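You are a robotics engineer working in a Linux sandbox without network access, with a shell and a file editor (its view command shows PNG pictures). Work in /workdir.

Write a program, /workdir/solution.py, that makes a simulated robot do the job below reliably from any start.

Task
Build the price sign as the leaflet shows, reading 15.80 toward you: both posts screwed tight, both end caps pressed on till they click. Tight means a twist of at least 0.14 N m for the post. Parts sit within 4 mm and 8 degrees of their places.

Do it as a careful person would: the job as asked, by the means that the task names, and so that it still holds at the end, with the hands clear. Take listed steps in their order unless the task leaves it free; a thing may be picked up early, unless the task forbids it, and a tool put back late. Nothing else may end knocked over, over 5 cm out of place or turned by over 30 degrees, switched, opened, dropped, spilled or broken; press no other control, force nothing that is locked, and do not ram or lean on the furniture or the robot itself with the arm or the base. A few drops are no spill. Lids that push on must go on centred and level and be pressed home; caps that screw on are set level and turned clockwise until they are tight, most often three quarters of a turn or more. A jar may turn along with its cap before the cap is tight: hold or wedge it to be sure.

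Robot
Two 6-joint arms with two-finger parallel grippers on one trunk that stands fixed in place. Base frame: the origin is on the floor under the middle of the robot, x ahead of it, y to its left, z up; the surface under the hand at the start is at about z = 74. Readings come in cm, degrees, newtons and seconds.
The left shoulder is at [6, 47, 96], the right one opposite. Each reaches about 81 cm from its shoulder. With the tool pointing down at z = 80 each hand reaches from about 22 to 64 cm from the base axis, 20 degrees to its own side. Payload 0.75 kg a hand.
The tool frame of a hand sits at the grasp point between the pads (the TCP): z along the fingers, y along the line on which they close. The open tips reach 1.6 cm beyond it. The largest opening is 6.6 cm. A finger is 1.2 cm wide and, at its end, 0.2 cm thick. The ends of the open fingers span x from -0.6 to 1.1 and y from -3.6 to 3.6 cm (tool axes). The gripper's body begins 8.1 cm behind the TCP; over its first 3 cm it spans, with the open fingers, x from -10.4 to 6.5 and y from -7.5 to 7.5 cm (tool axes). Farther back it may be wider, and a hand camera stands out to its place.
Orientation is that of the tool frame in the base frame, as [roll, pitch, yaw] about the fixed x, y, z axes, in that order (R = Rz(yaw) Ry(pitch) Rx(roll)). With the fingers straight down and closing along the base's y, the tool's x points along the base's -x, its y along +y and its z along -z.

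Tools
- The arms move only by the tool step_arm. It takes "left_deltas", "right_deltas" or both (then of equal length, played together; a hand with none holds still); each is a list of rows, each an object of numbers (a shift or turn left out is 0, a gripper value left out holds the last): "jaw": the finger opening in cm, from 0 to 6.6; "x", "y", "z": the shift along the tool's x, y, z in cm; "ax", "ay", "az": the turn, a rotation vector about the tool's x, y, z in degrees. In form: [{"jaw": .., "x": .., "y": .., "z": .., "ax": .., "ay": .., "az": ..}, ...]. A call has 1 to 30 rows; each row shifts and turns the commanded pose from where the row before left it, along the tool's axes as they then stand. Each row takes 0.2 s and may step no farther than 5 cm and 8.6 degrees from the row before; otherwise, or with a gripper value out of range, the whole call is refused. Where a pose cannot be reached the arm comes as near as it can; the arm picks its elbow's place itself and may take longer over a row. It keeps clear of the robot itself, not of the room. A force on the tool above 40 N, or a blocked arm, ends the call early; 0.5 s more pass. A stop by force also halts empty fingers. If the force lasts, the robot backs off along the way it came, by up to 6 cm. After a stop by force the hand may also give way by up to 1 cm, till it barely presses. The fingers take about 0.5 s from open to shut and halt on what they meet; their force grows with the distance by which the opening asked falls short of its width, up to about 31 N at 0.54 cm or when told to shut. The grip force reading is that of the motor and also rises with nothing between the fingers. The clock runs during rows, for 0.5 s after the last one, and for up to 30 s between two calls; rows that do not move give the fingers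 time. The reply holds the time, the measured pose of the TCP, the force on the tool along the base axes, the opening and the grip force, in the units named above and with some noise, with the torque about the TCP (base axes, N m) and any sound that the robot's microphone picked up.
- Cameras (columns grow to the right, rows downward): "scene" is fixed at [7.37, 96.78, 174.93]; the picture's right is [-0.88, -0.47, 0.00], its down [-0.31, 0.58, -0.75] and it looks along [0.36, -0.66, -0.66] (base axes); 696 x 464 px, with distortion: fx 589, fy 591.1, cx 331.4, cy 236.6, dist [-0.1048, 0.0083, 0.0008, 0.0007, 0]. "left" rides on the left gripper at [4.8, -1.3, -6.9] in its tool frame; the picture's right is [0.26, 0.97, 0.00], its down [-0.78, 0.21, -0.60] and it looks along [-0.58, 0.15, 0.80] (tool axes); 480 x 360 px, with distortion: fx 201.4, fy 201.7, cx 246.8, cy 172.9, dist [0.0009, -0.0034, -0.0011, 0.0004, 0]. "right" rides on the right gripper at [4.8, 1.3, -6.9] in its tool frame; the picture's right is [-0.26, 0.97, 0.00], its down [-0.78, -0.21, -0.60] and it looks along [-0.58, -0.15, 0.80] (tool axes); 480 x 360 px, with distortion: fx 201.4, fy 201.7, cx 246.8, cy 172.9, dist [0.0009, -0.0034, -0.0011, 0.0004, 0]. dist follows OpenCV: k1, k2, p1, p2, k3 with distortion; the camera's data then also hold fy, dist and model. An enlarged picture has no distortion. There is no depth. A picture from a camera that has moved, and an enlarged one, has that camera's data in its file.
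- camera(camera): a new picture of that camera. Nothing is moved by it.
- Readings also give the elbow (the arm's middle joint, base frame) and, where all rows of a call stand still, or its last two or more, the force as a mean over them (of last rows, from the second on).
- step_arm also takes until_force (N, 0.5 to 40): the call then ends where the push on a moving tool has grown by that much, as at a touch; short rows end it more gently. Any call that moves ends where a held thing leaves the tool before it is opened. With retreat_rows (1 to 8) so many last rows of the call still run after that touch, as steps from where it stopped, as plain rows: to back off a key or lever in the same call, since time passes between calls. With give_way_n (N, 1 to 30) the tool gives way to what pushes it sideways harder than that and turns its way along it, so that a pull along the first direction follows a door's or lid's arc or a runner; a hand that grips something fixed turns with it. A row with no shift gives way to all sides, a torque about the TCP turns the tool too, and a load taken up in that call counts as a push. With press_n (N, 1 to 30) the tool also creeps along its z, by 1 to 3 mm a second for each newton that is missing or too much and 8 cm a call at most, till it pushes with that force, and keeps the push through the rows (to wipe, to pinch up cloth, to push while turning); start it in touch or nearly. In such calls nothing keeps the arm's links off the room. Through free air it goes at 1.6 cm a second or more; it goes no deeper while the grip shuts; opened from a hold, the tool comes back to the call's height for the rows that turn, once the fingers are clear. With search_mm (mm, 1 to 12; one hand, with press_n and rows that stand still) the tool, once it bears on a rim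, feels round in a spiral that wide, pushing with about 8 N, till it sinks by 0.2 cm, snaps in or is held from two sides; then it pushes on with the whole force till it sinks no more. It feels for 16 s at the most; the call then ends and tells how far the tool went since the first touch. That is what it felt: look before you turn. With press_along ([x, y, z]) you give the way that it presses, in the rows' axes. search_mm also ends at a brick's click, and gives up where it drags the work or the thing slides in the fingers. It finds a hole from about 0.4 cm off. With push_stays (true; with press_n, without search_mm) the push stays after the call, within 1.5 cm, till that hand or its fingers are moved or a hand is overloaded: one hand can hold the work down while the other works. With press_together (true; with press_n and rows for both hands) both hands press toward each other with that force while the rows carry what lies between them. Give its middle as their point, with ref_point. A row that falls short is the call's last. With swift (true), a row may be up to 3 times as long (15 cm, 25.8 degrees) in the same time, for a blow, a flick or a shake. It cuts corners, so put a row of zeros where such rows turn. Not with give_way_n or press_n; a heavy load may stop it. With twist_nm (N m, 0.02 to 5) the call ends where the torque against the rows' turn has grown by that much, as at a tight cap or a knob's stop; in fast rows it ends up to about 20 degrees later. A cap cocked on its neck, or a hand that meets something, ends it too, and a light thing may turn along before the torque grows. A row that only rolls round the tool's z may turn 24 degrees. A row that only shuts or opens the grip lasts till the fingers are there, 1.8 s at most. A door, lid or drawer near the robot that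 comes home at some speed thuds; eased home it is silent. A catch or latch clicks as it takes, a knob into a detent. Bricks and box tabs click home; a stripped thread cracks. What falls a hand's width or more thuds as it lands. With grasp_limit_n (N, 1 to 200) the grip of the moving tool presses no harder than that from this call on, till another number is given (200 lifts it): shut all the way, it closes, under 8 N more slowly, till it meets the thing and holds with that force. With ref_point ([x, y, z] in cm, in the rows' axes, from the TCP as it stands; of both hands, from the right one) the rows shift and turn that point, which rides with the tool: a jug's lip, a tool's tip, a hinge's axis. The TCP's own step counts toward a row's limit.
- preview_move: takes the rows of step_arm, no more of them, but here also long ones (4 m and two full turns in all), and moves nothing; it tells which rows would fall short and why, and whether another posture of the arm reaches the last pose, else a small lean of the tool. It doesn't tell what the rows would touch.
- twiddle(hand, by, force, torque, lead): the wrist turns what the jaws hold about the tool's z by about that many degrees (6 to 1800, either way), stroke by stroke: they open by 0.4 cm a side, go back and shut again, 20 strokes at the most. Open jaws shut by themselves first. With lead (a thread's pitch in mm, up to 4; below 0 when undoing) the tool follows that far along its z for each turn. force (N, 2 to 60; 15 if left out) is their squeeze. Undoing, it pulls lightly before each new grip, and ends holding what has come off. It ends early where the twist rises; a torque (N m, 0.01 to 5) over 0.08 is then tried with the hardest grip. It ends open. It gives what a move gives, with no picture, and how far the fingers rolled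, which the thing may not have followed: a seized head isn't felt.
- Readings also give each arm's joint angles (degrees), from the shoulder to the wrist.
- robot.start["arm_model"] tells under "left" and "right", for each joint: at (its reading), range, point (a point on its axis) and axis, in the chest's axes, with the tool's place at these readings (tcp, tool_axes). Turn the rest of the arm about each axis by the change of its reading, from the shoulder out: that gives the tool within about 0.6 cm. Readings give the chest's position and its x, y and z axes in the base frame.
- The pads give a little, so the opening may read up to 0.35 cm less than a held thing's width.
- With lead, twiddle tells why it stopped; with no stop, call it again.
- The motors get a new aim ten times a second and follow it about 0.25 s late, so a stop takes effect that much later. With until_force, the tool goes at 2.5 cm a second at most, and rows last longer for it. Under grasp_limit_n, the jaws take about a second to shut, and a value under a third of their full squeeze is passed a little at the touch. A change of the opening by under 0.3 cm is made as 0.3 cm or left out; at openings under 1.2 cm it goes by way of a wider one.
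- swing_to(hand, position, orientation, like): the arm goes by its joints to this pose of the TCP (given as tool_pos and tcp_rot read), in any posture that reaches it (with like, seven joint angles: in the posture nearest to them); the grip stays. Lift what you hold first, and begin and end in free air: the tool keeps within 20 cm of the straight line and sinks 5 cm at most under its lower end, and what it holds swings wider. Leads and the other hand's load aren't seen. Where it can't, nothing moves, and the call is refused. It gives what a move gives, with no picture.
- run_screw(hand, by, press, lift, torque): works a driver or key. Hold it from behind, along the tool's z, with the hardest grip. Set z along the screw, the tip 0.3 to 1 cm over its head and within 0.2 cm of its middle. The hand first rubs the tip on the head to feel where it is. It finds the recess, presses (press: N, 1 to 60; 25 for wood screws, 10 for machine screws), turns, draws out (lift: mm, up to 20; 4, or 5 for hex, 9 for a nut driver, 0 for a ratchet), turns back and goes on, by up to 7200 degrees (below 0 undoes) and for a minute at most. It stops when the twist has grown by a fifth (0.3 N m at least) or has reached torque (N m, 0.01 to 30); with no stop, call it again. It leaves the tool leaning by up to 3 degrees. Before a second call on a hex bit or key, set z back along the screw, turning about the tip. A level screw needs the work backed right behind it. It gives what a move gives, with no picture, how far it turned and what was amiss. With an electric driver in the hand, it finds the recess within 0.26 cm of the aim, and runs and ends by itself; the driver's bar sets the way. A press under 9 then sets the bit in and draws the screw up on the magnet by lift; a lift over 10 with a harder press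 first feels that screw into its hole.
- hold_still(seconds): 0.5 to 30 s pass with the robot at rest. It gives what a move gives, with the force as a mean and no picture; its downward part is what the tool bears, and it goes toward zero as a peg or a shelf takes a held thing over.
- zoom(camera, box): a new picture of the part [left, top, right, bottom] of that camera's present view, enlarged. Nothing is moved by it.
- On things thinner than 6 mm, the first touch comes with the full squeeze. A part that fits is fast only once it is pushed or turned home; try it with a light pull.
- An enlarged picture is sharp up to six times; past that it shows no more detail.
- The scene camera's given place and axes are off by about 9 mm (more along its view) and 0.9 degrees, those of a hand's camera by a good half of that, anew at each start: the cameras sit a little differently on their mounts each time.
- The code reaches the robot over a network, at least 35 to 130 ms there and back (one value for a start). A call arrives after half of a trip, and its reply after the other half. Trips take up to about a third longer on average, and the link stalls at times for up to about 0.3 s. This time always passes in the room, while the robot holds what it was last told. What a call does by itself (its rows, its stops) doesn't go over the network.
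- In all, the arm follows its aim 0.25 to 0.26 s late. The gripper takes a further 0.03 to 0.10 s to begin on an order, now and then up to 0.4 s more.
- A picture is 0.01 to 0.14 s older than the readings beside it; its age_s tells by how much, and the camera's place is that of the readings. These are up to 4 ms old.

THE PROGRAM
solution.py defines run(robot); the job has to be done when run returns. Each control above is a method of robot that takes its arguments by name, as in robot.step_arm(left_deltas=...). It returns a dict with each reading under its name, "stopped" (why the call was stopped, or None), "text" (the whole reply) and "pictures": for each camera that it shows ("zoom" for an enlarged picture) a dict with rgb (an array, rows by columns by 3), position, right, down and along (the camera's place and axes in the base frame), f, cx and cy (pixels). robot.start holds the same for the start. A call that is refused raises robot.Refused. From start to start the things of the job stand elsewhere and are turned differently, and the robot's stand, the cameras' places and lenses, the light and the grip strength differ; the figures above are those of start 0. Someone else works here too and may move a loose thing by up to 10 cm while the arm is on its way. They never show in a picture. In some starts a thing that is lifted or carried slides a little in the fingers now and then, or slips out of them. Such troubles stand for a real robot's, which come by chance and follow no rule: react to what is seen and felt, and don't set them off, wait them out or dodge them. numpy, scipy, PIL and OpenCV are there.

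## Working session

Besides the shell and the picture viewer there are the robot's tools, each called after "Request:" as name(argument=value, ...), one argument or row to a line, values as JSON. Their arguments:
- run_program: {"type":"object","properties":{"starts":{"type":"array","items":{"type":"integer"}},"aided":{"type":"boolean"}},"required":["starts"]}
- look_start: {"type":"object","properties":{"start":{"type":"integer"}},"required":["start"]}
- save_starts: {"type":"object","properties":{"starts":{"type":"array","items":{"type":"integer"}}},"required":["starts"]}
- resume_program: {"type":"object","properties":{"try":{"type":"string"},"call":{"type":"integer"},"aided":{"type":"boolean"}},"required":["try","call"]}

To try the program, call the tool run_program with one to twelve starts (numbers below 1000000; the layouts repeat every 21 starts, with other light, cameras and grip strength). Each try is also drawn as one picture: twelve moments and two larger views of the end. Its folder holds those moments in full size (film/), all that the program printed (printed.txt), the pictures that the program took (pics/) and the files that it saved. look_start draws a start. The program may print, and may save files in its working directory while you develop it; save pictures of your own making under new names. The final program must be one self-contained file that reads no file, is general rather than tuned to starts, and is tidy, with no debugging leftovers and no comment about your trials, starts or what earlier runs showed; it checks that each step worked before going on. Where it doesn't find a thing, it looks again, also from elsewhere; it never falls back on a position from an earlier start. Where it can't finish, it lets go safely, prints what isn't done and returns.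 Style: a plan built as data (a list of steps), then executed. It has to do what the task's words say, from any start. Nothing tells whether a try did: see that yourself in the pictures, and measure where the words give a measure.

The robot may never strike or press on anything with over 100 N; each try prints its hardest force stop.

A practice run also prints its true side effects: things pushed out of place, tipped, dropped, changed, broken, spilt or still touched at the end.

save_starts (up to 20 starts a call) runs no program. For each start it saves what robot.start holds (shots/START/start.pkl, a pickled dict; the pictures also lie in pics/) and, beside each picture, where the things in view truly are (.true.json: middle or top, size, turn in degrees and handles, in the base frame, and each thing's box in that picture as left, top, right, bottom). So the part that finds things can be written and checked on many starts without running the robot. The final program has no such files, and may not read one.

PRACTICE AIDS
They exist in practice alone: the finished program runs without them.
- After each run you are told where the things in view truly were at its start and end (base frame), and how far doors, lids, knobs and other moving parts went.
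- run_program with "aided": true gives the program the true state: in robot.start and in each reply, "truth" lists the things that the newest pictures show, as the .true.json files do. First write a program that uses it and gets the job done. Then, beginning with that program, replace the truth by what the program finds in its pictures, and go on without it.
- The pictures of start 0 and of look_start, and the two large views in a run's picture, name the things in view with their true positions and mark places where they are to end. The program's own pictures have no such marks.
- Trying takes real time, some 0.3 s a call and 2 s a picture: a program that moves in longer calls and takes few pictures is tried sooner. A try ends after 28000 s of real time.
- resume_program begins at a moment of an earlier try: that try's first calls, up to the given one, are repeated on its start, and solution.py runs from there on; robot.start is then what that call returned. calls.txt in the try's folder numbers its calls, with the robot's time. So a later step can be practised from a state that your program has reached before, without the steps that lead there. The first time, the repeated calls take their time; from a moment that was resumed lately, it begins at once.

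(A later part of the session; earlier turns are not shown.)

```bash
cd /workdir; wc -l src/*.py; ls dev
```

```text
   104 src/a_geometry.py
   172 src/b_shapes.py
    91 src/c_kinematics.py
   127 src/d_belief.py
   232 src/e_vision.py
   193 src/f_arm.py
   250 src/g_cell.py
   179 src/h_grasps.py
   296 src/i_find.py
   271 src/j_skills.py
   218 src/k_job.py
  2133 total
__pycache__
arm0.py
dbg.py
draw.py
drive.py
ed.py
exp.py
fake.py
find_all.sh
kin.py
layouts.py
models.py
mont.py
plot.py
sol_stage.py
stored.py
stub_full.py
summ.sh
t_cal.py
t_cal2.py
t_dims.py
t_f.py
t_find.py
t_find0.py
t_find2.py
t_fk.py
t_fric.py
t_g.py
t_geo.py
t_glyph.py
t_lag.py
t_lag2.py
t_park.py
t_park2.py
t_plan.py
t_pull.py
t_replay.py
t_route.py
t_stiff.py
t_stress.py
t_stress2.py
t_tip.py
t_tip2.py
t_tip3.py
t_tip4.py
vis.py
x_cap.py
x_card.py
x_force.py
x_plan.py
x_stiff.py
```

```bash
cd /workdir; cat src/a_geometry.py src/b_shapes.py src/c_kinematics.py
```

```text
"""Builds the price sign: posts, frame, price tiles, top rail, end caps and offer card.

Every part has a model that is fitted to the edges in the cameras' pictures. One Kalman filter holds the
poses of the parts together with the errors of the arms and cameras, so each picture also calibrates the
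robot. Lengths are in cm, angles in degrees unless a comment says otherwise.
"""
import itertools
from collections import namedtuple

import cv2
import numpy as np
from scipy.spatial.transform import Rotation

TABLE = 74.0
X, Y, Z = np.eye(3)


class Trouble(Exception):
    """A step did not come out as it should."""


# ---------------------------------------------------------------- geometry

def unit(v):
    v = np.asarray(v, float)
    return v / (np.linalg.norm(v, axis=-1, keepdims=True) + 1e-12)


def soft(x, lo, hi):
    return np.clip((x - lo) / (hi - lo), 0, 1)


def skew(v):
    return np.array([[0.0, -v[2], v[1]], [v[2], 0.0, -v[0]], [-v[1], v[0], 0.0]])


def pose(p=(0, 0, 0), R=np.eye(3)):
    p, R = np.asarray(p, float), np.asarray(R, float)
    T = np.zeros(np.broadcast_shapes(p.shape[:-1], R.shape[:-2]) + (4, 4))
    T[..., :3, :3], T[..., :3, 3], T[..., 3, 3] = R, p, 1
    return T


def turn(axis, degrees):
    """The pose turned about an axis through the origin; degrees may be an array."""
    a, K = np.radians(degrees)[..., None, None], skew(unit(axis))
    return pose(R=np.eye(3) + np.sin(a) * K + (1 - np.cos(a)) * (K @ K))


def inv(T):
    R = np.swapaxes(T[..., :3, :3], -1, -2)
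    return pose(-(R @ T[..., :3, 3:])[..., 0], R)


def apply(T, P):
    return np.asarray(P, float) @ T[:3, :3].T + T[:3, 3]


def twist(T):
    """A pose as a shift and a rotation vector in radians."""
    return np.r_[T[:3, 3], Rotation.from_matrix(T[:3, :3]).as_rotvec()]


def untwist(v):
    return pose(v[:3], Rotation.from_rotvec(v[3:]).as_matrix())


def adjoint(T):
    R = T[:3, :3]
    return np.block([[R, skew(T[:3, 3]) @ R], [np.zeros((3, 3)), R]])


def apart(A, B):
    """The distance and the angle between two poses."""
    v = twist(inv(A) @ B)
    return np.linalg.norm(v[:3]), np.degrees(np.linalg.norm(v[3:]))


def between(A, B, shares):
    v = twist(inv(A) @ B)
    return np.array([A @ untwist(v * s) for s in shares])


def angle(a, b):
    return np.degrees(np.arccos(np.clip((unit(a) * unit(b)).sum(-1), -1, 1)))


def heading(T):
    return np.degrees(np.arctan2(T[..., 1, 0], T[..., 0, 0]))


def aligning(a, b):
    """The least turn that takes direction a to direction b."""
    axis = np.cross(a, b)
    return turn(axis if np.linalg.norm(axis) > 1e-9 else np.cross(a, (0.6, 0.48, 0.64)), angle(a, b))


def about(point, T):
    return pose(point) @ T @ pose(-np.asarray(point, float))


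def slack(cm=0, degrees=0):
    """How far a pose may be off, along and about its own axes."""
    return np.r_[np.broadcast_to(cm, 3), np.radians(np.broadcast_to(degrees, 3))].astype(float)
from a_geometry import *
# ---------------------------------------------------------------- shapes

def slab(length, width, z0, z1, x=0.0, y=0.0, taper=0.0):
    """A block; its top is drawn in by taper, or its underside if that is negative."""
    return [(x - length / 2 + d, x + length / 2 - d, y - width / 2 + d, y + width / 2 - d, z)
            for z, d in ((z0, max(-taper, 0)), (z1, max(taper, 0)))]


def pocket(length, width, wall, z0, z1, x=0.0, y=0.0):
    return ([slab(length + 2 * wall, wall, z0, z1, x, y + s * (width + wall) / 2) for s in (-1, 1)]
            + [slab(wall, width, z0, z1, x + s * (length + wall) / 2, y) for s in (-1, 1)])


class Shape:
    """A body of one colour, made of blocks, turned pieces and the rims of holes.

    A block lies between two level rectangles (x0, x1, y0, y1, z), a turned piece is (x, y, [(z, radius), ...])
    and a hole is (x, y, z, radius, +1 or -1 for the side it opens to). Bulk, if given, is a coarser list of
    blocks for collision checks.
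    """

    def __init__(self, colour, blocks=(), lathes=(), holes=(), bulk=None, step=0.2):
        self.colour, self.lathes = colour, lathes
        self.rods = np.array([(x, y, z0, z1, (r0 + r1) / 2) for x, y, outline in lathes
                              for (z0, r0), (z1, r1) in zip(outline, outline[1:]) if z1 > z0]).reshape(-1, 5)
        corners = [self.corners(block) for block in blocks]
        self.planes = np.array([self.faces(c) for c in corners]).reshape(-1, 6, 4)
        rings = [[self.ring(x, y, z, r, 20) for z, r in outline] for x, y, outline in lathes]
        self.hulls = [c.reshape(8, 3) for c in corners] + [np.vstack(pair) for r in rings for pair in zip(r, r[1:])]
        points = np.vstack(self.hulls)
        self.low, self.high = points.min(0), points.max(0)
        self.middle, self.span = (self.low + self.high) / 2, np.linalg.norm(self.high - self.low)
        self.box = np.array(list(itertools.product(*zip(self.low, self.high))))
        solid = [self.corners(block).reshape(8, 3) for block in bulk or blocks]
        self.solids = np.array([np.r_[(c.min(0) + c.max(0)) / 2, np.ptp(c, axis=0) / 2, 0] for c in solid]
                               + [(x, y, (z0 + z1) / 2, 0, 0, (z1 - z0) / 2, r) for x, y, z0, z1, r in self.rods])
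        self.edges = self.trace(corners, holes, step)
        skin = np.vstack([self.edges[:, :3]] + [self.ring(x, y, z, r, 12) for x, y, z0, z1, r in self.rods
                                                for z in np.arange(z0 + 1, z1, 1.0)])
        self.skin, self.footing = (skin[np.unique(np.round(skin / size), axis=0, return_index=True)[1]] for size in (0.9, 2.2))

    @staticmethod
    def corners(block):
        return np.array([[[(r[i], r[2 + j], r[4]) for r in block] for j in (0, 1)] for i in (0, 1)], float)

    @staticmethod
    def ring(x, y, z, r, count):
        a = np.linspace(0, 2 * np.pi, count, endpoint=False)
        return np.c_[x + r * np.cos(a), y + r * np.sin(a), np.full(count, z)]

    @staticmethod
    def faces(c):
        planes = []
        for axis, side in itertools.product(range(3), (0, 1)):
            f = c.take(side, axis)
            n = unit(np.cross(f[1, 1] - f[0, 0], f[1, 0] - f[0, 1]))
            n *= np.sign(n @ (f.mean((0, 1)) - c.mean((0, 1, 2))))
            planes.append(np.r_[n, n @ f[0, 0]])
        return planes

    def trace(self, corners, holes, step):
        """Points on the edges: place, tangent, the normals of the two faces, and whether the edge is a crease."""
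        straight, curved = [], []
        for c, planes in zip(corners, self.planes):
            for k, si, sj in itertools.product(range(3), (0, 1), (0, 1)):
                i, j = [a for a in range(3) if a != k]
                a, b = np.moveaxis(c, k, 2)[si, sj]
                n = max(2, int(np.linalg.norm(b - a) / step))
                rest = np.r_[unit(b - a), planes[2 * i + si, :3], planes[2 * j + sj, :3]]
                straight += [np.r_[a + (b - a) * (m + 0.5) / n, rest] for m in range(n)]
        for x, y, outline in self.lathes:
            closed = [(outline[0][0], 0), *outline, (outline[-1][0], 0)]
            for (z0, r0), (z, r), (z1, r1) in zip(closed, closed[1:], closed[2:]):
                for u in self.ring(0, 0, 0, 1, max(16, int(r * 9 / step))):
                    curved.append(np.r_[(x, y, z) + r * u, np.cross(Z, u),
                                        unit(u * (z - z0) - Z * (r - r0)), unit(u * (z1 - z) - Z * (r1 - r))])
        E = np.array(straight + curved)
        around = [self.inside(E[:, :3] + 0.02 * (a * E[:, 6:9] + b * E[:, 9:])) for a, b in ((1, -1), (-1, 1), (1, 1))]
        filled = np.sum(around, axis=0)
        real = (filled == 2) | np.where(np.arange(len(E)) < len(straight), filled == 0, ~around[2])
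        rims = [np.r_[(x, y, z) + r * u, np.cross(Z, u), s * Z, s * Z, 2]
                for x, y, z, r, s in holes for u in self.ring(0, 0, 0, 1, 24)]
        return np.vstack([np.c_[E, filled == 2][real]] + rims)

    def inside(self, P):
        hit = (np.einsum('pi,bfi->pbf', P, self.planes[..., :3]) < self.planes[..., 3]).all(2).any(1)
        for x, y, z0, z1, r in self.rods:
            hit |= (np.hypot(P[:, 0] - x, P[:, 1] - y) < r) & (P[:, 2] > z0) & (P[:, 2] < z1)
        return hit

    def distance(self, P):
        """Signed distance of points from the body's bulk."""
        d = np.abs(P[:, None] - self.solids[:, :3]) - self.solids[:, 3:6]
        flat = (np.linalg.norm(np.maximum(d[..., :2], 0), axis=2) + np.minimum(d[..., :2].max(2), 0) - self.solids[:, 6])
        d = np.stack([flat, d[..., 2]])
        return (np.linalg.norm(np.maximum(d, 0), axis=0) + np.minimum(d.max(0), 0)).min(1)

    def first_hit(self, c, D, shrink=0.0):
        """For rays c + t D: the least t at which they meet the body."""
        D = np.where(np.abs(D) < 1e-9, 1e-9, D)
        a, b = (self.low - c) / D, (self.high - c) / D
        near = np.minimum(a, b).max(1) < np.maximum(a, b).min(1)
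        out, D = np.full(len(D), np.inf), D[near]
        if not len(D):
            return out
        normals = self.planes[..., :3].reshape(-1, 3)
        rate = (D @ normals.T + 1e-12).reshape(len(D), -1, 6)
        t = (self.planes[..., 3] - shrink - self.planes[..., :3] @ c) / rate
        spans = [(np.where(rate < 0, t, -np.inf).max(2), np.where(rate > 0, t, np.inf).min(2))]
        for x, y, z0, z1, r in self.rods:
            o = c[:2] - (x, y)
            A, B = (D[:, :2] ** 2).sum(1), D[:, :2] @ o
            s = np.sqrt(np.maximum(B * B - A * (o @ o - (r - 2 * shrink) ** 2), 0))
            a, b = (z0 + shrink - c[2]) / D[:, 2], (z1 - shrink - c[2]) / D[:, 2]
            spans.append((np.maximum((-B - s) / A, np.minimum(a, b))[:, None],
                          np.minimum((-B + s) / A, np.maximum(a, b))[:, None]))
        enter, leave = (np.hstack(ends) for ends in zip(*spans))
        out[near] = np.where((enter < leave) & (enter > 0), enter, np.inf).min(1)
        return out

    def seen_from(self, c):
        """The edge points that face a camera at c: place, tangent, outward direction, whether on the outline."""
        E = self.edges
        to = unit(c - E[:, :3])
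        f1, f2 = (to * E[:, 6:9]).sum(1), (to * E[:, 9:12]).sum(1)
        outline = (np.minimum(f1, f2) < 0) & (E[:, 12] == 0)
        out = [np.c_[E[:, :6], E[:, 6:9] + E[:, 9:12], outline][(np.maximum(f1, f2) > 0.05) | (E[:, 12] == 1)]]
        for x, y, profile in self.lathes:
            far, bearing = np.hypot(c[0] - x, c[1] - y) + 1e-6, np.arctan2(c[1] - y, c[0] - x)
            for (z0, r0), (z1, r1) in zip(profile, profile[1:]):
                k = (r0 + (r1 - r0) / (z1 - z0) * (c[2] - z0)) / far if z1 - z0 > 0.15 else 1
                for a in (bearing + np.arccos(k), bearing - np.arccos(k)) if abs(k) < 1 else ():
                    u = np.array([np.cos(a), np.sin(a), 0])
                    p0, p1 = (x, y, z0) + r0 * u, (x, y, z1) + r1 * u
                    n = max(2, int((z1 - z0) / 0.12))
                    places = p0 + (np.arange(n)[:, None] + 0.5) / n * (p1 - p0)
                    out.append(np.c_[places, np.tile(np.r_[unit(p1 - p0), u, 1], (n, 1))])
        return np.vstack(out)


# A part's own axes: x along the reading direction, z up, the origin in the middle of its underside.
STUD_X, PIN_X = 9.0, 13.7
BASE_TOP, POST_TOP, BEAM_TOP, POCKET_TOP, UPRIGHT_TOP, RAIL_TOP = 1.4, 8.0, 2.2, 3.6, 8.5, 1.4
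RACK_SLOTS = [(x, y) for y in (-3.5, 3.5) for x in (-8.1, -2.7, 2.7, 8.1)]
SLOT_X = [-6.45 + 4.3 * i for i in range(5)]
RACK_TOP, STAND_TOP = 0.5, 0.4
STUDS = np.array([(s * STUD_X, 0, BASE_TOP) for s in (-1, 1)])

BASE = Shape('black', [slab(27, 10, 0, 0.25, taper=-0.25), slab(27, 10, 0.25, 1.15), slab(27, 10, 1.15, BASE_TOP, taper=0.25)])
STUD = Shape('metal', lathes=[(0, 0, [(0, 0.4), (0.95, 0.4), (1.1, 0.28)])], step=0.1)
SPIGOT = Shape('metal', lathes=[(0, 0, [(POST_TOP, 0.6), (9.3, 0.6), (9.6, 0.4)])])
POST = Shape('metal', lathes=[(0, 0, [(0, 1.25), (POST_TOP, 1.25), *SPIGOT.lathes[0][2]])], holes=[(0, 0, 0, 0.45, -1)])
CAP = Shape('black', lathes=[(0, 0, [(0, 1.1), (1.8, 1.1), (2.2, 0.65)])], step=0.12)
TILE = Shape('yellow', [slab(3.6, 1.0, 0, 6.2)])
CARD = Shape('white', [slab(18, 0.5, 0, 7.5)])
FLASH = Shape('yellow', [slab(6, 0.04, 0, 7.5, -6, -0.26)])
STAND = Shape('grey', [slab(15, 3.6, 0, STAND_TOP)] + [slab(11, 0.6, STAND_TOP, 2.0, y=s * 0.65) for s in (-1, 1)])
RACK = Shape('grey', [slab(23.2, 10.8, 0, RACK_TOP)]
             + [b for x, y in RACK_SLOTS for b in pocket(3.8, 1.2, 0.25, RACK_TOP, 1.7, x, y)],
             bulk=[slab(23.2, 10.8, 0, RACK_TOP)] + [slab(20.6, 1.7, 0, 1.7, y=y) for y in (-3.5, 3.5)], step=0.3)
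FRAME = Shape('red', [slab(29, 2.8, 0, BEAM_TOP), slab(4.0, 1.0, BEAM_TOP, 8.35, -10.8)]
              + [slab(1.3, 2.4, BEAM_TOP, UPRIGHT_TOP, s * PIN_X) for s in (-1, 1)]
              + [slab(21.5, 0.22, BEAM_TOP, POCKET_TOP, SLOT_X[2], s * 0.74) for s in (-1, 1)]
              + [slab(0.55, 1.26, BEAM_TOP, POCKET_TOP, x + 2.15) for x in SLOT_X[:4]]
              + [slab(0.2, 1.26, BEAM_TOP, POCKET_TOP, SLOT_X[2] + s * 10.65) for s in (-1, 1)],
              lathes=[(s * PIN_X, 0, [(UPRIGHT_TOP, 0.4), (10.7, 0.4), (11.1, 0.22)]) for s in (-1, 1)])
RAIL = Shape('red', [slab(29.4, 2.8, 0, RAIL_TOP)] + pocket(18.25, 0.7, 0.25, RAIL_TOP, 2.8),
             holes=[(s * PIN_X, 0, RAIL_TOP, 0.47, 1) for s in (-1, 1)])
LEAFLET = Shape('printed', [((-21, 21, 0, 0.4, 0), (-21, 21, 15.1, 15.5, 26.3))], step=0.5,
                bulk=[slab(42, 19 - y, 0, (y + 1.5) * 1.74, y=(19 + y) / 2) for y in np.arange(0, 15, 1.5)])
EASEL = Shape('grey', [((-21, 21, 0, 19, 0), (-21, 21, 15.1, 15.5, 26.3))], step=5)
from b_shapes import *
# ---------------------------------------------------------------- the arms' kinematics and bulk

UPPER_ARM, FOREARM, HAND = np.array([5.955, 0, 30.0]), 30.0, 19.98
LEAST, MOST = np.array([-120, -80, 20, -150, 12, -170]), np.array([120, 68, 155, 150, 122, 170])
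DOWN = turn(Y, 180)
TIP = np.array([0.3, 0, 1.6])
OPEN = 6.6
# Sections of a finger: x from and to, inner and outer face beyond half the opening, z.
FINGER = np.array([(-2.2, 2.0, 0.7, 2.8, -7.3), (-2.85, 2.9, 0.6, 2.75, -5.2), (-2.36, 1.92, 0.47, 2.5, -3.7),
                   (-1.8, 1.68, 0.37, 2.1, -2.6), (-0.93, 1.25, 0.2, 1.13, -0.6), (-0.18, 0.8, 0.0, 0.15, 1.6)])
PALM = Shape('black', [slab(5.2, 15.2, -9.9, -7.3, 0.3), slab(5.3, 4.8, -20, -9.9, -0.6), slab(7.8, 4.8, -13.8, -9.7, -7.8)])
LIMB = Shape('black', lathes=[(0, 0, [(-3, 4.2), (32, 4.2)])], step=2)
PEDESTAL = Shape('black', lathes=[(0, 0, [(-22, 9), (3, 9)])], step=2)
TRUNK = Shape('black', [slab(30, 40, TABLE, 150, -5)], step=5)


def finger_shape(side, sections):
    rows = [(x0, x1, *sorted((side * a, side * b)), z) for x0, x1, a, b, z in sections]
    return Shape('black', list(zip(rows, rows[1:])), step=0.08)


def hand_spheres(jaw):
    """Spheres (x, y, z, radius) that cover the gripper, with a margin that grows away from the tips."""
    spheres = [(x, y, -8.6, 2.0) for x in (-1, 1.6) for y in np.linspace(-6.3, 6.3, 7)]
    spheres += [(5.2, 0, -8.2, 2.6), (-1.3, 0, -11.5, 3.8), (-5.5, 0, -12, 2.8), (-9.3, -0.9, -11.7, 2.8),
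                (-9.3, 0.9, -11.7, 2.8), (0, 0, -15, 3.8)]
    for z in (1.6, 1.0, 0.3, -0.5, -1.4, -2.3, -3.2, -4.2, -5.2, -6.4):
        x0, x1, inner, outer = (np.interp(z, FINGER[:, 4], FINGER[:, k]) for k in range(4))
        spheres += [(x, side * (jaw / 2 + u), z, 0.12 + 0.05 * (1.6 - z)) for side in (-1, 1)
                    for u in (inner, outer) for x in np.linspace(x0, x1, 2 if z > 0 else 3)]
    return np.array(spheres)


class Chain:
    """The joints of one arm. Angles and poses may be arrays of them."""

    def __init__(self, side):
        self.sign = 1 if side == 'left' else -1
        self.shoulder = np.array([6.0, 47.0 * self.sign, 96.0])
        self.sense = np.array([-self.sign, 1, 1, -self.sign, 1, -self.sign])

    def frames(self, q):
        """The poses of the upper arm, the forearm, the wrist and the tool."""
        a = np.moveaxis(q * self.sense, -1, 0)
        upper = pose(self.shoulder) @ turn(Z, a[0]) @ turn(Y, a[1])
        fore = upper @ pose(UPPER_ARM) @ turn(Y, a[2])
        wrist = fore @ pose(FOREARM * Z) @ turn(Z, a[3]) @ turn(Y, a[4])
        return upper, fore, wrist, wrist @ pose(HAND * Z) @ turn(Z, a[5])

    def tool(self, q):
        return self.frames(q)[3]

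    def screws(self, q):
        """The tool's twist in the base frame for each degree of each joint."""
        upper, fore, wrist, _ = self.frames(q)
        axes = np.array([Z, upper[:3, 1], upper[:3, 1], fore[:3, 2], wrist[:3, 1], wrist[:3, 2]]) * self.sense[:, None]
        points = np.array([upper[:3, 3]] * 2 + [fore[:3, 3]] + [wrist[:3, 3]] * 3)
        return np.radians(np.c_[np.cross(points, axes), axes].T)

    def loads(self, q):
        """Roughly the torques, in N m, with which gravity turns the joints."""
        upper, fore, hand = (np.sin(np.radians(a)) for a in (q[..., 1] + 11, q[..., 1] + q[..., 2], self.pitch(q)))
        out = np.zeros(np.shape(q))
        out[..., 2] = 4.3 * fore + 0.9 * hand
        out[..., 1] = 7.3 * upper + out[..., 2]
        out[..., 4] = 0.9 * hand
        return out

    @staticmethod
    def pitch(q):
        return q[..., 1] + q[..., 2] + q[..., 4] * np.cos(np.radians(q[..., 3]))

    def solve(self, T):
        """The joint angles for a pose of the tool; not a number where it is too far."""
        w = T[..., :3, 3] - HAND * T[..., :3, 2] - self.shoulder
        upper, lean = np.linalg.norm(UPPER_ARM), np.arctan2(UPPER_ARM[0], UPPER_ARM[2])
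        c = ((w ** 2).sum(-1) - upper ** 2 - FOREARM ** 2) / (2 * upper * FOREARM)
        bend = np.arccos(np.where(np.abs(c) <= 1, c, np.nan))
        rise = np.arctan2(np.hypot(w[..., 0], w[..., 1]), w[..., 2])
        a = np.degrees([np.arctan2(w[..., 1], w[..., 0]),
                        rise - np.arctan2(FOREARM * np.sin(bend), upper + FOREARM * np.cos(bend)) - lean, bend + lean])
        M = turn(Y, -a[1] - a[2]) @ turn(Z, -a[0]) @ T
        b = np.degrees([np.arctan2(M[..., 1, 2], M[..., 0, 2]), np.arccos(np.clip(M[..., 2, 2], -1, 1)),
                        np.arctan2(M[..., 2, 1], -M[..., 2, 0])])
        return np.stack([*a, *b], -1) * self.sense


def joint_room(q):
    """How far the nearest joint is from the end of its working range; negative beyond it."""
    return np.nan_to_num(np.minimum(q - LEAST, MOST - q).min(-1), nan=-99.0)
```

```bash
cd /workdir; cat src/d_belief.py src/e_vision.py
```

```text
from c_kinematics import *
# ---------------------------------------------------------------- what is believed of the world

class Node:
    """A pose, in the base frame or on another node, with or without a shape."""

    def __init__(self, name, T=np.eye(4), shape=None, parent=None):
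        self.name, self.T, self.shape, self.parent, self.slot = name, T, shape, parent, None

    @property
    def world(self):
        return self.T if self.parent is None else self.parent.world @ self.T

    @property
    def at(self):
        return self.world[:3, 3]

    @property
    def middle(self):
        return apply(self.world, self.shape.middle)

    def rides_on(self, other):
        return self is other or self.parent is not None and self.parent.rides_on(other)

    def own_rates(self):
        return adjoint(self.world)

    def shift(self, step):
        self.T = self.T @ untwist(step)


class Linkage(Node):
    """The end of an arm: its joint readings, corrected for each joint's offset and its sag under load."""

    def __init__(self, chain, parent):
        super().__init__('linkage', parent=parent)
        self.chain, self.errors, self.q = chain, np.zeros(12), np.zeros(6)

    def error_at(self, q):
        return self.errors[:6] + self.errors[6:] * self.chain.loads(q)

    def read(self, q):
        self.q = q
        self.T = pose(-self.chain.shoulder) @ self.chain.tool(q + self.error_at(q))

    def own_rates(self):
        screws = adjoint(self.parent.world @ pose(-self.chain.shoulder)) @ self.chain.screws(self.q)
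        return np.c_[screws, screws * self.chain.loads(self.q)]

    def shift(self, step):
        self.errors = self.errors + step
        self.read(self.q)


class Belief:
    """The joint covariance of the nodes' errors."""

    def __init__(self):
        self.cov, self.nodes = np.zeros((0, 0)), []

    def add(self, node, spread):
        node.slot = slice(len(self.cov), len(self.cov) + len(spread))
        self.cov = np.pad(self.cov, (0, len(spread)))
        self.nodes.append(node)
        self.loosen(node, spread)
        return node

    def loosen(self, node, spread, axes=None):
        """Lets a node be off by more, along the given axes (a pose in the base frame) or its own."""
        A = np.diag(spread) if axes is None else adjoint(inv(node.world) @ axes) * spread
        self.cov[node.slot, node.slot] += A @ A.T

    def fade(self, node, share):
        self.cov[node.slot] *= share
        self.cov[:, node.slot] *= share

    def pin(self, node, T, parent, spread, axes=None):
        """Sets a node's pose anew and forgets what was known of it."""
        node.T, node.parent = T, parent
        self.fade(node, 0.0)
        self.loosen(node, spread, axes)

    def rates(self, node):
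        """How a node's pose changes with the errors, as twists in the base frame."""
        D = np.zeros((6, len(self.cov)))
        while node is not None:
            if node.slot:
                D[:, node.slot] = node.own_rates()
            node = node.parent
        return D

    def relative(self, node, other):
        return adjoint(inv(node.world)) @ (self.rates(node) - self.rates(other))

    def doubt(self, node, other):
        """The standard deviations of a node's pose against another's."""
        D = self.relative(node, other)
        return np.sqrt(np.abs(np.diag(D @ self.cov @ D.T)))

    def attach(self, node, parent):
        """Lets a node ride on another from now on."""
        F = np.eye(len(self.cov))
        F[node.slot] = self.relative(node, parent)
        self.cov = F @ self.cov @ F.T
        node.T, node.parent = node.world if parent is None else inv(parent.world) @ node.world, parent

    def constrain(self, node, other, T, axes, spread):
        """Takes in that a node has the pose T, to within spread along the given axes, against another node."""
        used = np.isfinite(spread)
        A = adjoint(inv(axes) @ node.world)
        H, miss = (A @ self.relative(node, other))[used], (A @ twist(inv(node.world) @ T))[used]
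        gain = self.cov @ H.T @ np.linalg.inv(H @ self.cov @ H.T + np.diag(spread[used] ** 2))
        self.correct(gain @ miss)
        self.cov = self.cov - gain @ H @ self.cov

    def correct(self, step):
        for node in self.nodes:
            if np.abs(step[node.slot]).max() > 1e-7:
                node.shift(step[node.slot])

    def save(self):
        return self.cov.copy(), [(node, dict(vars(node))) for node in self.nodes]

    def restore(self, saved):
        self.cov = saved[0].copy()
        for node, values in saved[1]:
            vars(node).update(values)
from d_belief import *
# ---------------------------------------------------------------- fitting models to pictures

LIGHT = ('white', 'printed')


def likeness(colour, c):
    """How much colours, given against the table's, look like a part's: from 0 to 1."""
    r, g, b = c[..., 0], c[..., 1], c[..., 2]
    top = np.maximum(np.maximum(r, g), b) + 0.02
    if colour == 'red':
        return soft((r - np.maximum(g, b)) / top, 0.22, 0.45)
    if colour == 'yellow':
        return soft((np.minimum(r, g) - b) / top, 0.2, 0.4) * soft(g / top, 0.45, 0.6)
    vivid = 1 - np.minimum(np.minimum(r, g), b) / top
    plain = np.maximum(1 - soft(vivid, 0.3, 0.5), 1 - soft(top, 0.15, 0.25))
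    if colour == 'black':
        return plain * (1 - soft(top, 0.42, 0.62))
    if colour == 'grey':
        return plain * (1 - soft(top, 0.65, 0.85))
    return plain


def table_colour(rgb):
    c = rgb[::4, ::4].reshape(-1, 3).astype(np.float32)
    c = c[c.min(1) > 0.6 * c.max(1)]
    if len(c) < 50:
        return np.full(3, 170.0, np.float32)
    light = c.sum(1)
    return np.median(c[light >= 0.8 * np.percentile(light, 90)], axis=0)


class View:
    """A picture without distortion, its colours against the table's, and the node of its camera."""

    def __init__(self, colours, f, centre, camera, blind=None):
        self.raw, self.f, self.centre, self.camera = colours, f, np.asarray(centre), camera
        self.colours = cv2.GaussianBlur(colours, (0, 0), 0.7)
        self.h, self.w = colours.shape[:2]
        self.blind = np.zeros((self.h, self.w), np.uint8) if blind is None else blind

    def scaled(self, k):
        if k >= 1:
            return self
        small, blind = (cv2.resize(m, None, fx=k, fy=k, interpolation=cv2.INTER_AREA) for m in (self.raw, self.blind))
        return View(small, self.f * k, (self.centre + 0.5) * k - 0.5, self.camera, blind)

    def project(self, P):
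        C = apply(inv(self.camera.world), P)
        return self.f * C[..., :2] / np.maximum(C[..., 2:], 0.3) + self.centre, C[..., 2]

    def rays(self, uv):
        d = (np.asarray(uv, float) - self.centre) / self.f
        return np.concatenate([d, np.ones(d.shape[:-1] + (1,))], -1) @ self.camera.world[:3, :3].T

    def on_level(self, uv, z):
        d, c = self.rays(uv), self.camera.at
        return c + d * (z - c[2]) / np.minimum(d[..., 2:], -1e-3)

    def sample(self, uv):
        uv = uv.astype(np.float32)
        return cv2.remap(self.colours, uv[..., 0], uv[..., 1], cv2.INTER_LINEAR, borderMode=cv2.BORDER_REPLICATE)

    def open_at(self, uv, margin=3):
        ok = (uv > margin).all(-1) & (uv[..., 0] < self.w - 1 - margin) & (uv[..., 1] < self.h - 1 - margin)
        ij = np.where(ok[..., None], uv, 0).round().astype(int)
        return ok & (self.blind[ij[..., 1], ij[..., 0]] == 0)

    def shows(self, body):
        uv, z = self.project(apply(body.world, body.shape.box))
        return z.max() > 1 and (uv.max(0) > 0).all() and (uv.min(0) < (self.w, self.h)).all()

    def paint(self, mask, shape, T, grow=0.0, origin=(0, 0)):
        """Fills a body's silhouette, grown by so many cm, into a mask."""
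        for hull in shape.hulls:
            uv, z = self.project(apply(T, hull))
            if z.max() > 0.3:
                outline = cv2.convexHull(((uv - origin).clip(-2e4, 2e4) * 8).astype(np.int32))
                cv2.fillConvexPoly(mask, outline, 255, cv2.LINE_8, 3)
                if grow:
                    cv2.polylines(mask, [outline], True, 255, int(2 * grow * self.f / max(z.mean(), 6)) + 2, cv2.LINE_8, 3)
        return mask

    def colour_map(self, colour):
        if colour == 'printed':
            grey = self.colours.min(2)
            paper = cv2.morphologyEx(grey, cv2.MORPH_CLOSE, np.ones((int(self.f / 45) | 1,) * 2))
            ink = soft(1 - grey / (paper + 0.01), 0.07, 0.14) * soft(paper, 0.5, 0.7)
            return cv2.morphologyEx(ink, cv2.MORPH_CLOSE, cv2.getStructuringElement(cv2.MORPH_ELLIPSE, (int(self.f / 13) | 1,) * 2))
        m = likeness(colour, self.colours)
        return m * (1 - soft(self.colours.mean(2), 0.6, 0.95)) if colour == 'metal' else m


class Edges:
    """The points of a body's edges that a view should show, about gap pixels apart."""

    def __init__(self, view, body, others, gap=4.0, most=300):
        self.view, self.body = view, body
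        W, eye = body.world, view.camera.at
        S = body.shape.seen_from(apply(inv(W), eye))
        P = apply(W, S[:, :3])
        uv, z = view.project(P)
        tangent, outward = (view.project(P + 0.02 * S[:, k:k + 3] @ W[:3, :3].T)[0] - uv for k in (3, 6))
        n = unit(tangent[:, ::-1] * (1, -1))
        n *= np.sign((outward * n).sum(1) + 1e-9)[:, None]
        keep = np.flatnonzero(view.open_at(uv) & (z > 1.5) & (np.linalg.norm(tangent, axis=1) * z / view.f > 0.004))
        cells = np.c_[np.floor(uv[keep] / gap), np.round(n[keep] * 1.2), S[keep, 9]] @ (1, 1e3, 1e6, 1e7, 1e8)
        keep = keep[np.unique(cells, return_index=True)[1]]
        keep = keep[::len(keep) // (3 * most) + 1]
        free, nearest, alike = np.ones(len(keep), bool), np.full(len(keep), np.inf), np.zeros(len(keep), bool)
        beside = view.rays(uv[keep] + 2.5 * n[keep]) * z[keep, None]
        for other in {body, *others} if len(keep) else ():
            back = inv(other.world)
            rays = np.vstack([P[keep] - eye, beside]) @ back[:3, :3].T
            direct, past = other.shape.first_hit(apply(back, eye), rays, 0.015).reshape(2, -1)
            free &= (direct > 1) & ((other is body) | (past > 1 - 0.3 / z[keep]))
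            alike[past < nearest] = other.shape.colour == body.shape.colour
            nearest = np.minimum(nearest, past)
        stride = free.sum() // most + 1
        keep, self.outer = keep[free][::stride], ((S[keep, 9] > 0) & ~alike)[free][::stride]
        self.local, self.uv, self.n, self.depth = S[keep, :3], uv[keep], n[keep], z[keep]

    def peaks(self, reach):
        """The best few edges in the picture along each normal: their offsets in pixels, and their weights."""
        view, colour, outer = self.view, self.body.shape.colour, self.outer[:, None]
        uv = self.uv[:, None] + np.arange(-reach - 3, reach + 4)[:, None] * self.n[:, None]
        lines = [view.sample(uv + k * (self.n[:, None, ::-1] * (-1, 1))) for k in (-1.5, 0, 1.5)]
        c = sum(lines) / 3
        step = np.linalg.norm(c[:, 4:-2] - c[:, 2:-4], axis=2)
        across = np.linalg.norm((lines[2] - lines[0])[:, 3:-3], axis=2) * 2 / 3
        strength = step / np.sqrt(3) / (0.25 + c[:, 3:-3].mean(2))
        like = likeness(colour if colour in ('red', 'yellow') else 'plain', c)
        within, without = like[:, :-6], like[:, 6:]
        if colour in ('metal', *LIGHT):
            fits = within * np.where(outer, 1.0, 0.5 * without)
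        elif colour in ('black', 'grey'):
            darker = soft(c[:, 6:].max(2) / (c[:, :-6].max(2) + 0.01), 0.95, 1.3)
            fits = within * np.where(outer, darker, 0.4 * without * (1 - soft(c[:, 6:].max(2), 0.65, 0.85)))
        else:
            fits = within * np.where(outer, 1 - 0.85 * without, 0.5 * without)
        good = (fits * soft(step / (across + 1e-3), 1.0, 2.5) * view.open_at(uv[:, 3:-3], 1)
                * soft(strength, 0.02, 0.1 if colour in ('metal', *LIGHT) else 0.16))
        a, b, c = strength[:, :-2], strength[:, 1:-1], strength[:, 2:]
        weight = np.where((b > a) & (b >= c), good[:, 1:-1], 0)
        where = (np.arange(1 - reach, reach) + 0.5 * (a - c) / np.minimum(a - 2 * b + c, -1e-6)).clip(-reach, reach)
        best = np.argsort(-weight * (1 - 0.3 * np.abs(where) / reach), axis=1)[:, :4]
        return np.take_along_axis(where, best, 1), np.take_along_axis(weight, best, 1)

    def rates(self, n):
        """How far the points have moved along directions n, and how that changes with a twist of the body."""
        view = self.view
        P = apply(self.body.world, self.local)
        uv, z = view.project(P)
        g = np.c_[n * view.f, -(n * (uv - view.centre)).sum(1)] / z[:, None] @ view.camera.world[:3, :3].T
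        return ((uv - self.uv) * n).sum(1), np.c_[g, np.cross(P, g)]

    def agreement(self):
        """The share of the outline that lies on an edge in the picture; None where too little of it shows."""
        if self.outer.sum() < 8:
            return None
        where, weight = self.peaks(4)
        close = np.abs(where) < 1.2 + 0.03 * self.view.f / self.depth[:, None]
        share = np.minimum(2 * (weight * close).max(1), 1)[self.outer].mean()
        return float(share ** 0.6 if self.body.shape.colour == 'metal' else share)  # metal mirrors what is beside it


def rough_alignment(belief, view, bodies, others):
    """Searches the likeliest errors for the best overlay; returns them and the pixels they may still be off by."""
    sets = [e for e in (Edges(view, body, others, 5.0, 100) for body in bodies) if e.outer.sum() > 3]
    if not sets:
        return np.zeros(len(belief.cov)), 4.0
    eye = belief.rates(view.camera)
    J = np.concatenate([np.stack([e.rates(np.tile(d, (len(e.n), 1)))[1][e.outer] for d in np.eye(2)], 1)
                        @ (belief.rates(e.body) - eye) for e in sets])
    values, vectors = np.linalg.eigh(belief.cov)
    root = vectors * np.sqrt(values.clip(0))
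    _, sizes, modes = np.linalg.svd(J.reshape(-1, len(root)) @ root, full_matrices=False)
    sizes, modes = sizes[:6] / np.sqrt(len(J)), root @ modes[:6].T
    if sizes[0] < 2.5:
        return np.zeros(len(root)), max(3.5 * sizes[0], 4.0)
    step = 2.5
    while np.prod(2 * np.round(3 * sizes / step) + 1) > 5000:
        step *= 1.15
    ticks = [np.arange(-n, n + 1) * step / (size + 1e-9) for size, n in zip(sizes, np.round(3 * sizes / step))]
    grid = np.array(list(itertools.product(*ticks)))
    k, moves, start = min(1.0, 2.0 / step), J @ modes, 0
    small, score = view.scaled(k), np.zeros(len(grid))
    seen = cv2.erode((small.blind == 0).astype(np.uint8), np.ones((3, 3)))
    for colour, group in itertools.groupby(sets, lambda e: e.body.shape.colour):
        uv, n = np.concatenate([np.stack([e.uv, e.n])[:, e.outer] for e in group], 1)
        at = ((uv + 0.5 + np.einsum('pdm,gm->gpd', moves[start:start + len(uv)], grid)) * k - 0.5).astype(np.float32)
        m = cv2.GaussianBlur(6 * small.raw.min(2) if colour in LIGHT else small.colour_map(colour), (0, 0), 1.0)
        gx, gy = (cv2.remap(cv2.Sobel(m, cv2.CV_32F, 1 - a, a) * seen / 2, at, None, cv2.INTER_LINEAR) for a in (0, 1))
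        rise, along = n[:, 0] * gx + n[:, 1] * gy, np.abs(n[:, 0] * gy - n[:, 1] * gx)
        score += np.clip(np.abs(rise) - 3 * along if colour in LIGHT else -rise - along, 0, 0.8).sum(1)
        start += len(uv)
    return modes @ grid[np.argmax((score + 0.01) * np.exp(-0.015 * (grid ** 2).sum(1)))], 2.2 * step


def fit(belief, view, bodies, others, search=True):
    """Corrects the belief so that the bodies lie on the picture's edges; returns how well each of them does."""
    x, reach = rough_alignment(belief, view, bodies, others) if search else (np.zeros(len(belief.cov)), 4.0)
    belief.correct(x)
    reaches = [reach]
    while reaches[-1] > 4.5 or len(reaches) < 2:
        reaches.append(max(reaches[-1] / 2, 4))
    for reach in reaches:
        small = view.scaled(9 / reach)
        reach = int(min(reach, 9) + 0.5)
        sets = [e for e in (Edges(small, body, others) for body in bodies) if len(e.uv) > 3]
        found = [e.peaks(reach) for e in sets]
        eye = belief.rates(view.camera)
        links = [belief.rates(e.body) - eye for e in sets]
        for width in np.geomspace(reach / 2, max(reach / 5, 0.8), 4):
            A, b = np.zeros_like(belief.cov), np.zeros(len(x))
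            for e, (where, weight), D in zip(sets, found, links):
                now, J = e.rates(e.n)
                gap = where - now[:, None]
                w = weight * np.exp(-0.5 * (gap / width) ** 2)
                total = w.sum(1)
                miss = (w * gap).sum(1) / (total + 1e-9)
                noise = 0.2 + 0.4 * width ** 2 + (0.025 * small.f / e.depth) ** 2
                w = total / (total + 0.3) * np.where(e.outer, 1.0, 0.5) / noise / (1 + len(now) / 30)
                A += D.T @ (J.T @ (J * w[:, None])) @ D
                b += D.T @ (J.T @ (w * miss))
            cov = np.linalg.solve(np.eye(len(x)) + belief.cov @ A, belief.cov)
            step = cov @ (b + A @ x) - x
            belief.correct(step)
            x = x + step
    belief.cov = (cov + cov.T) / 2
    marks = {body: Edges(view, body, others).agreement() for body in bodies}
    return {body: mark for body, mark in marks.items() if mark is not None}
```

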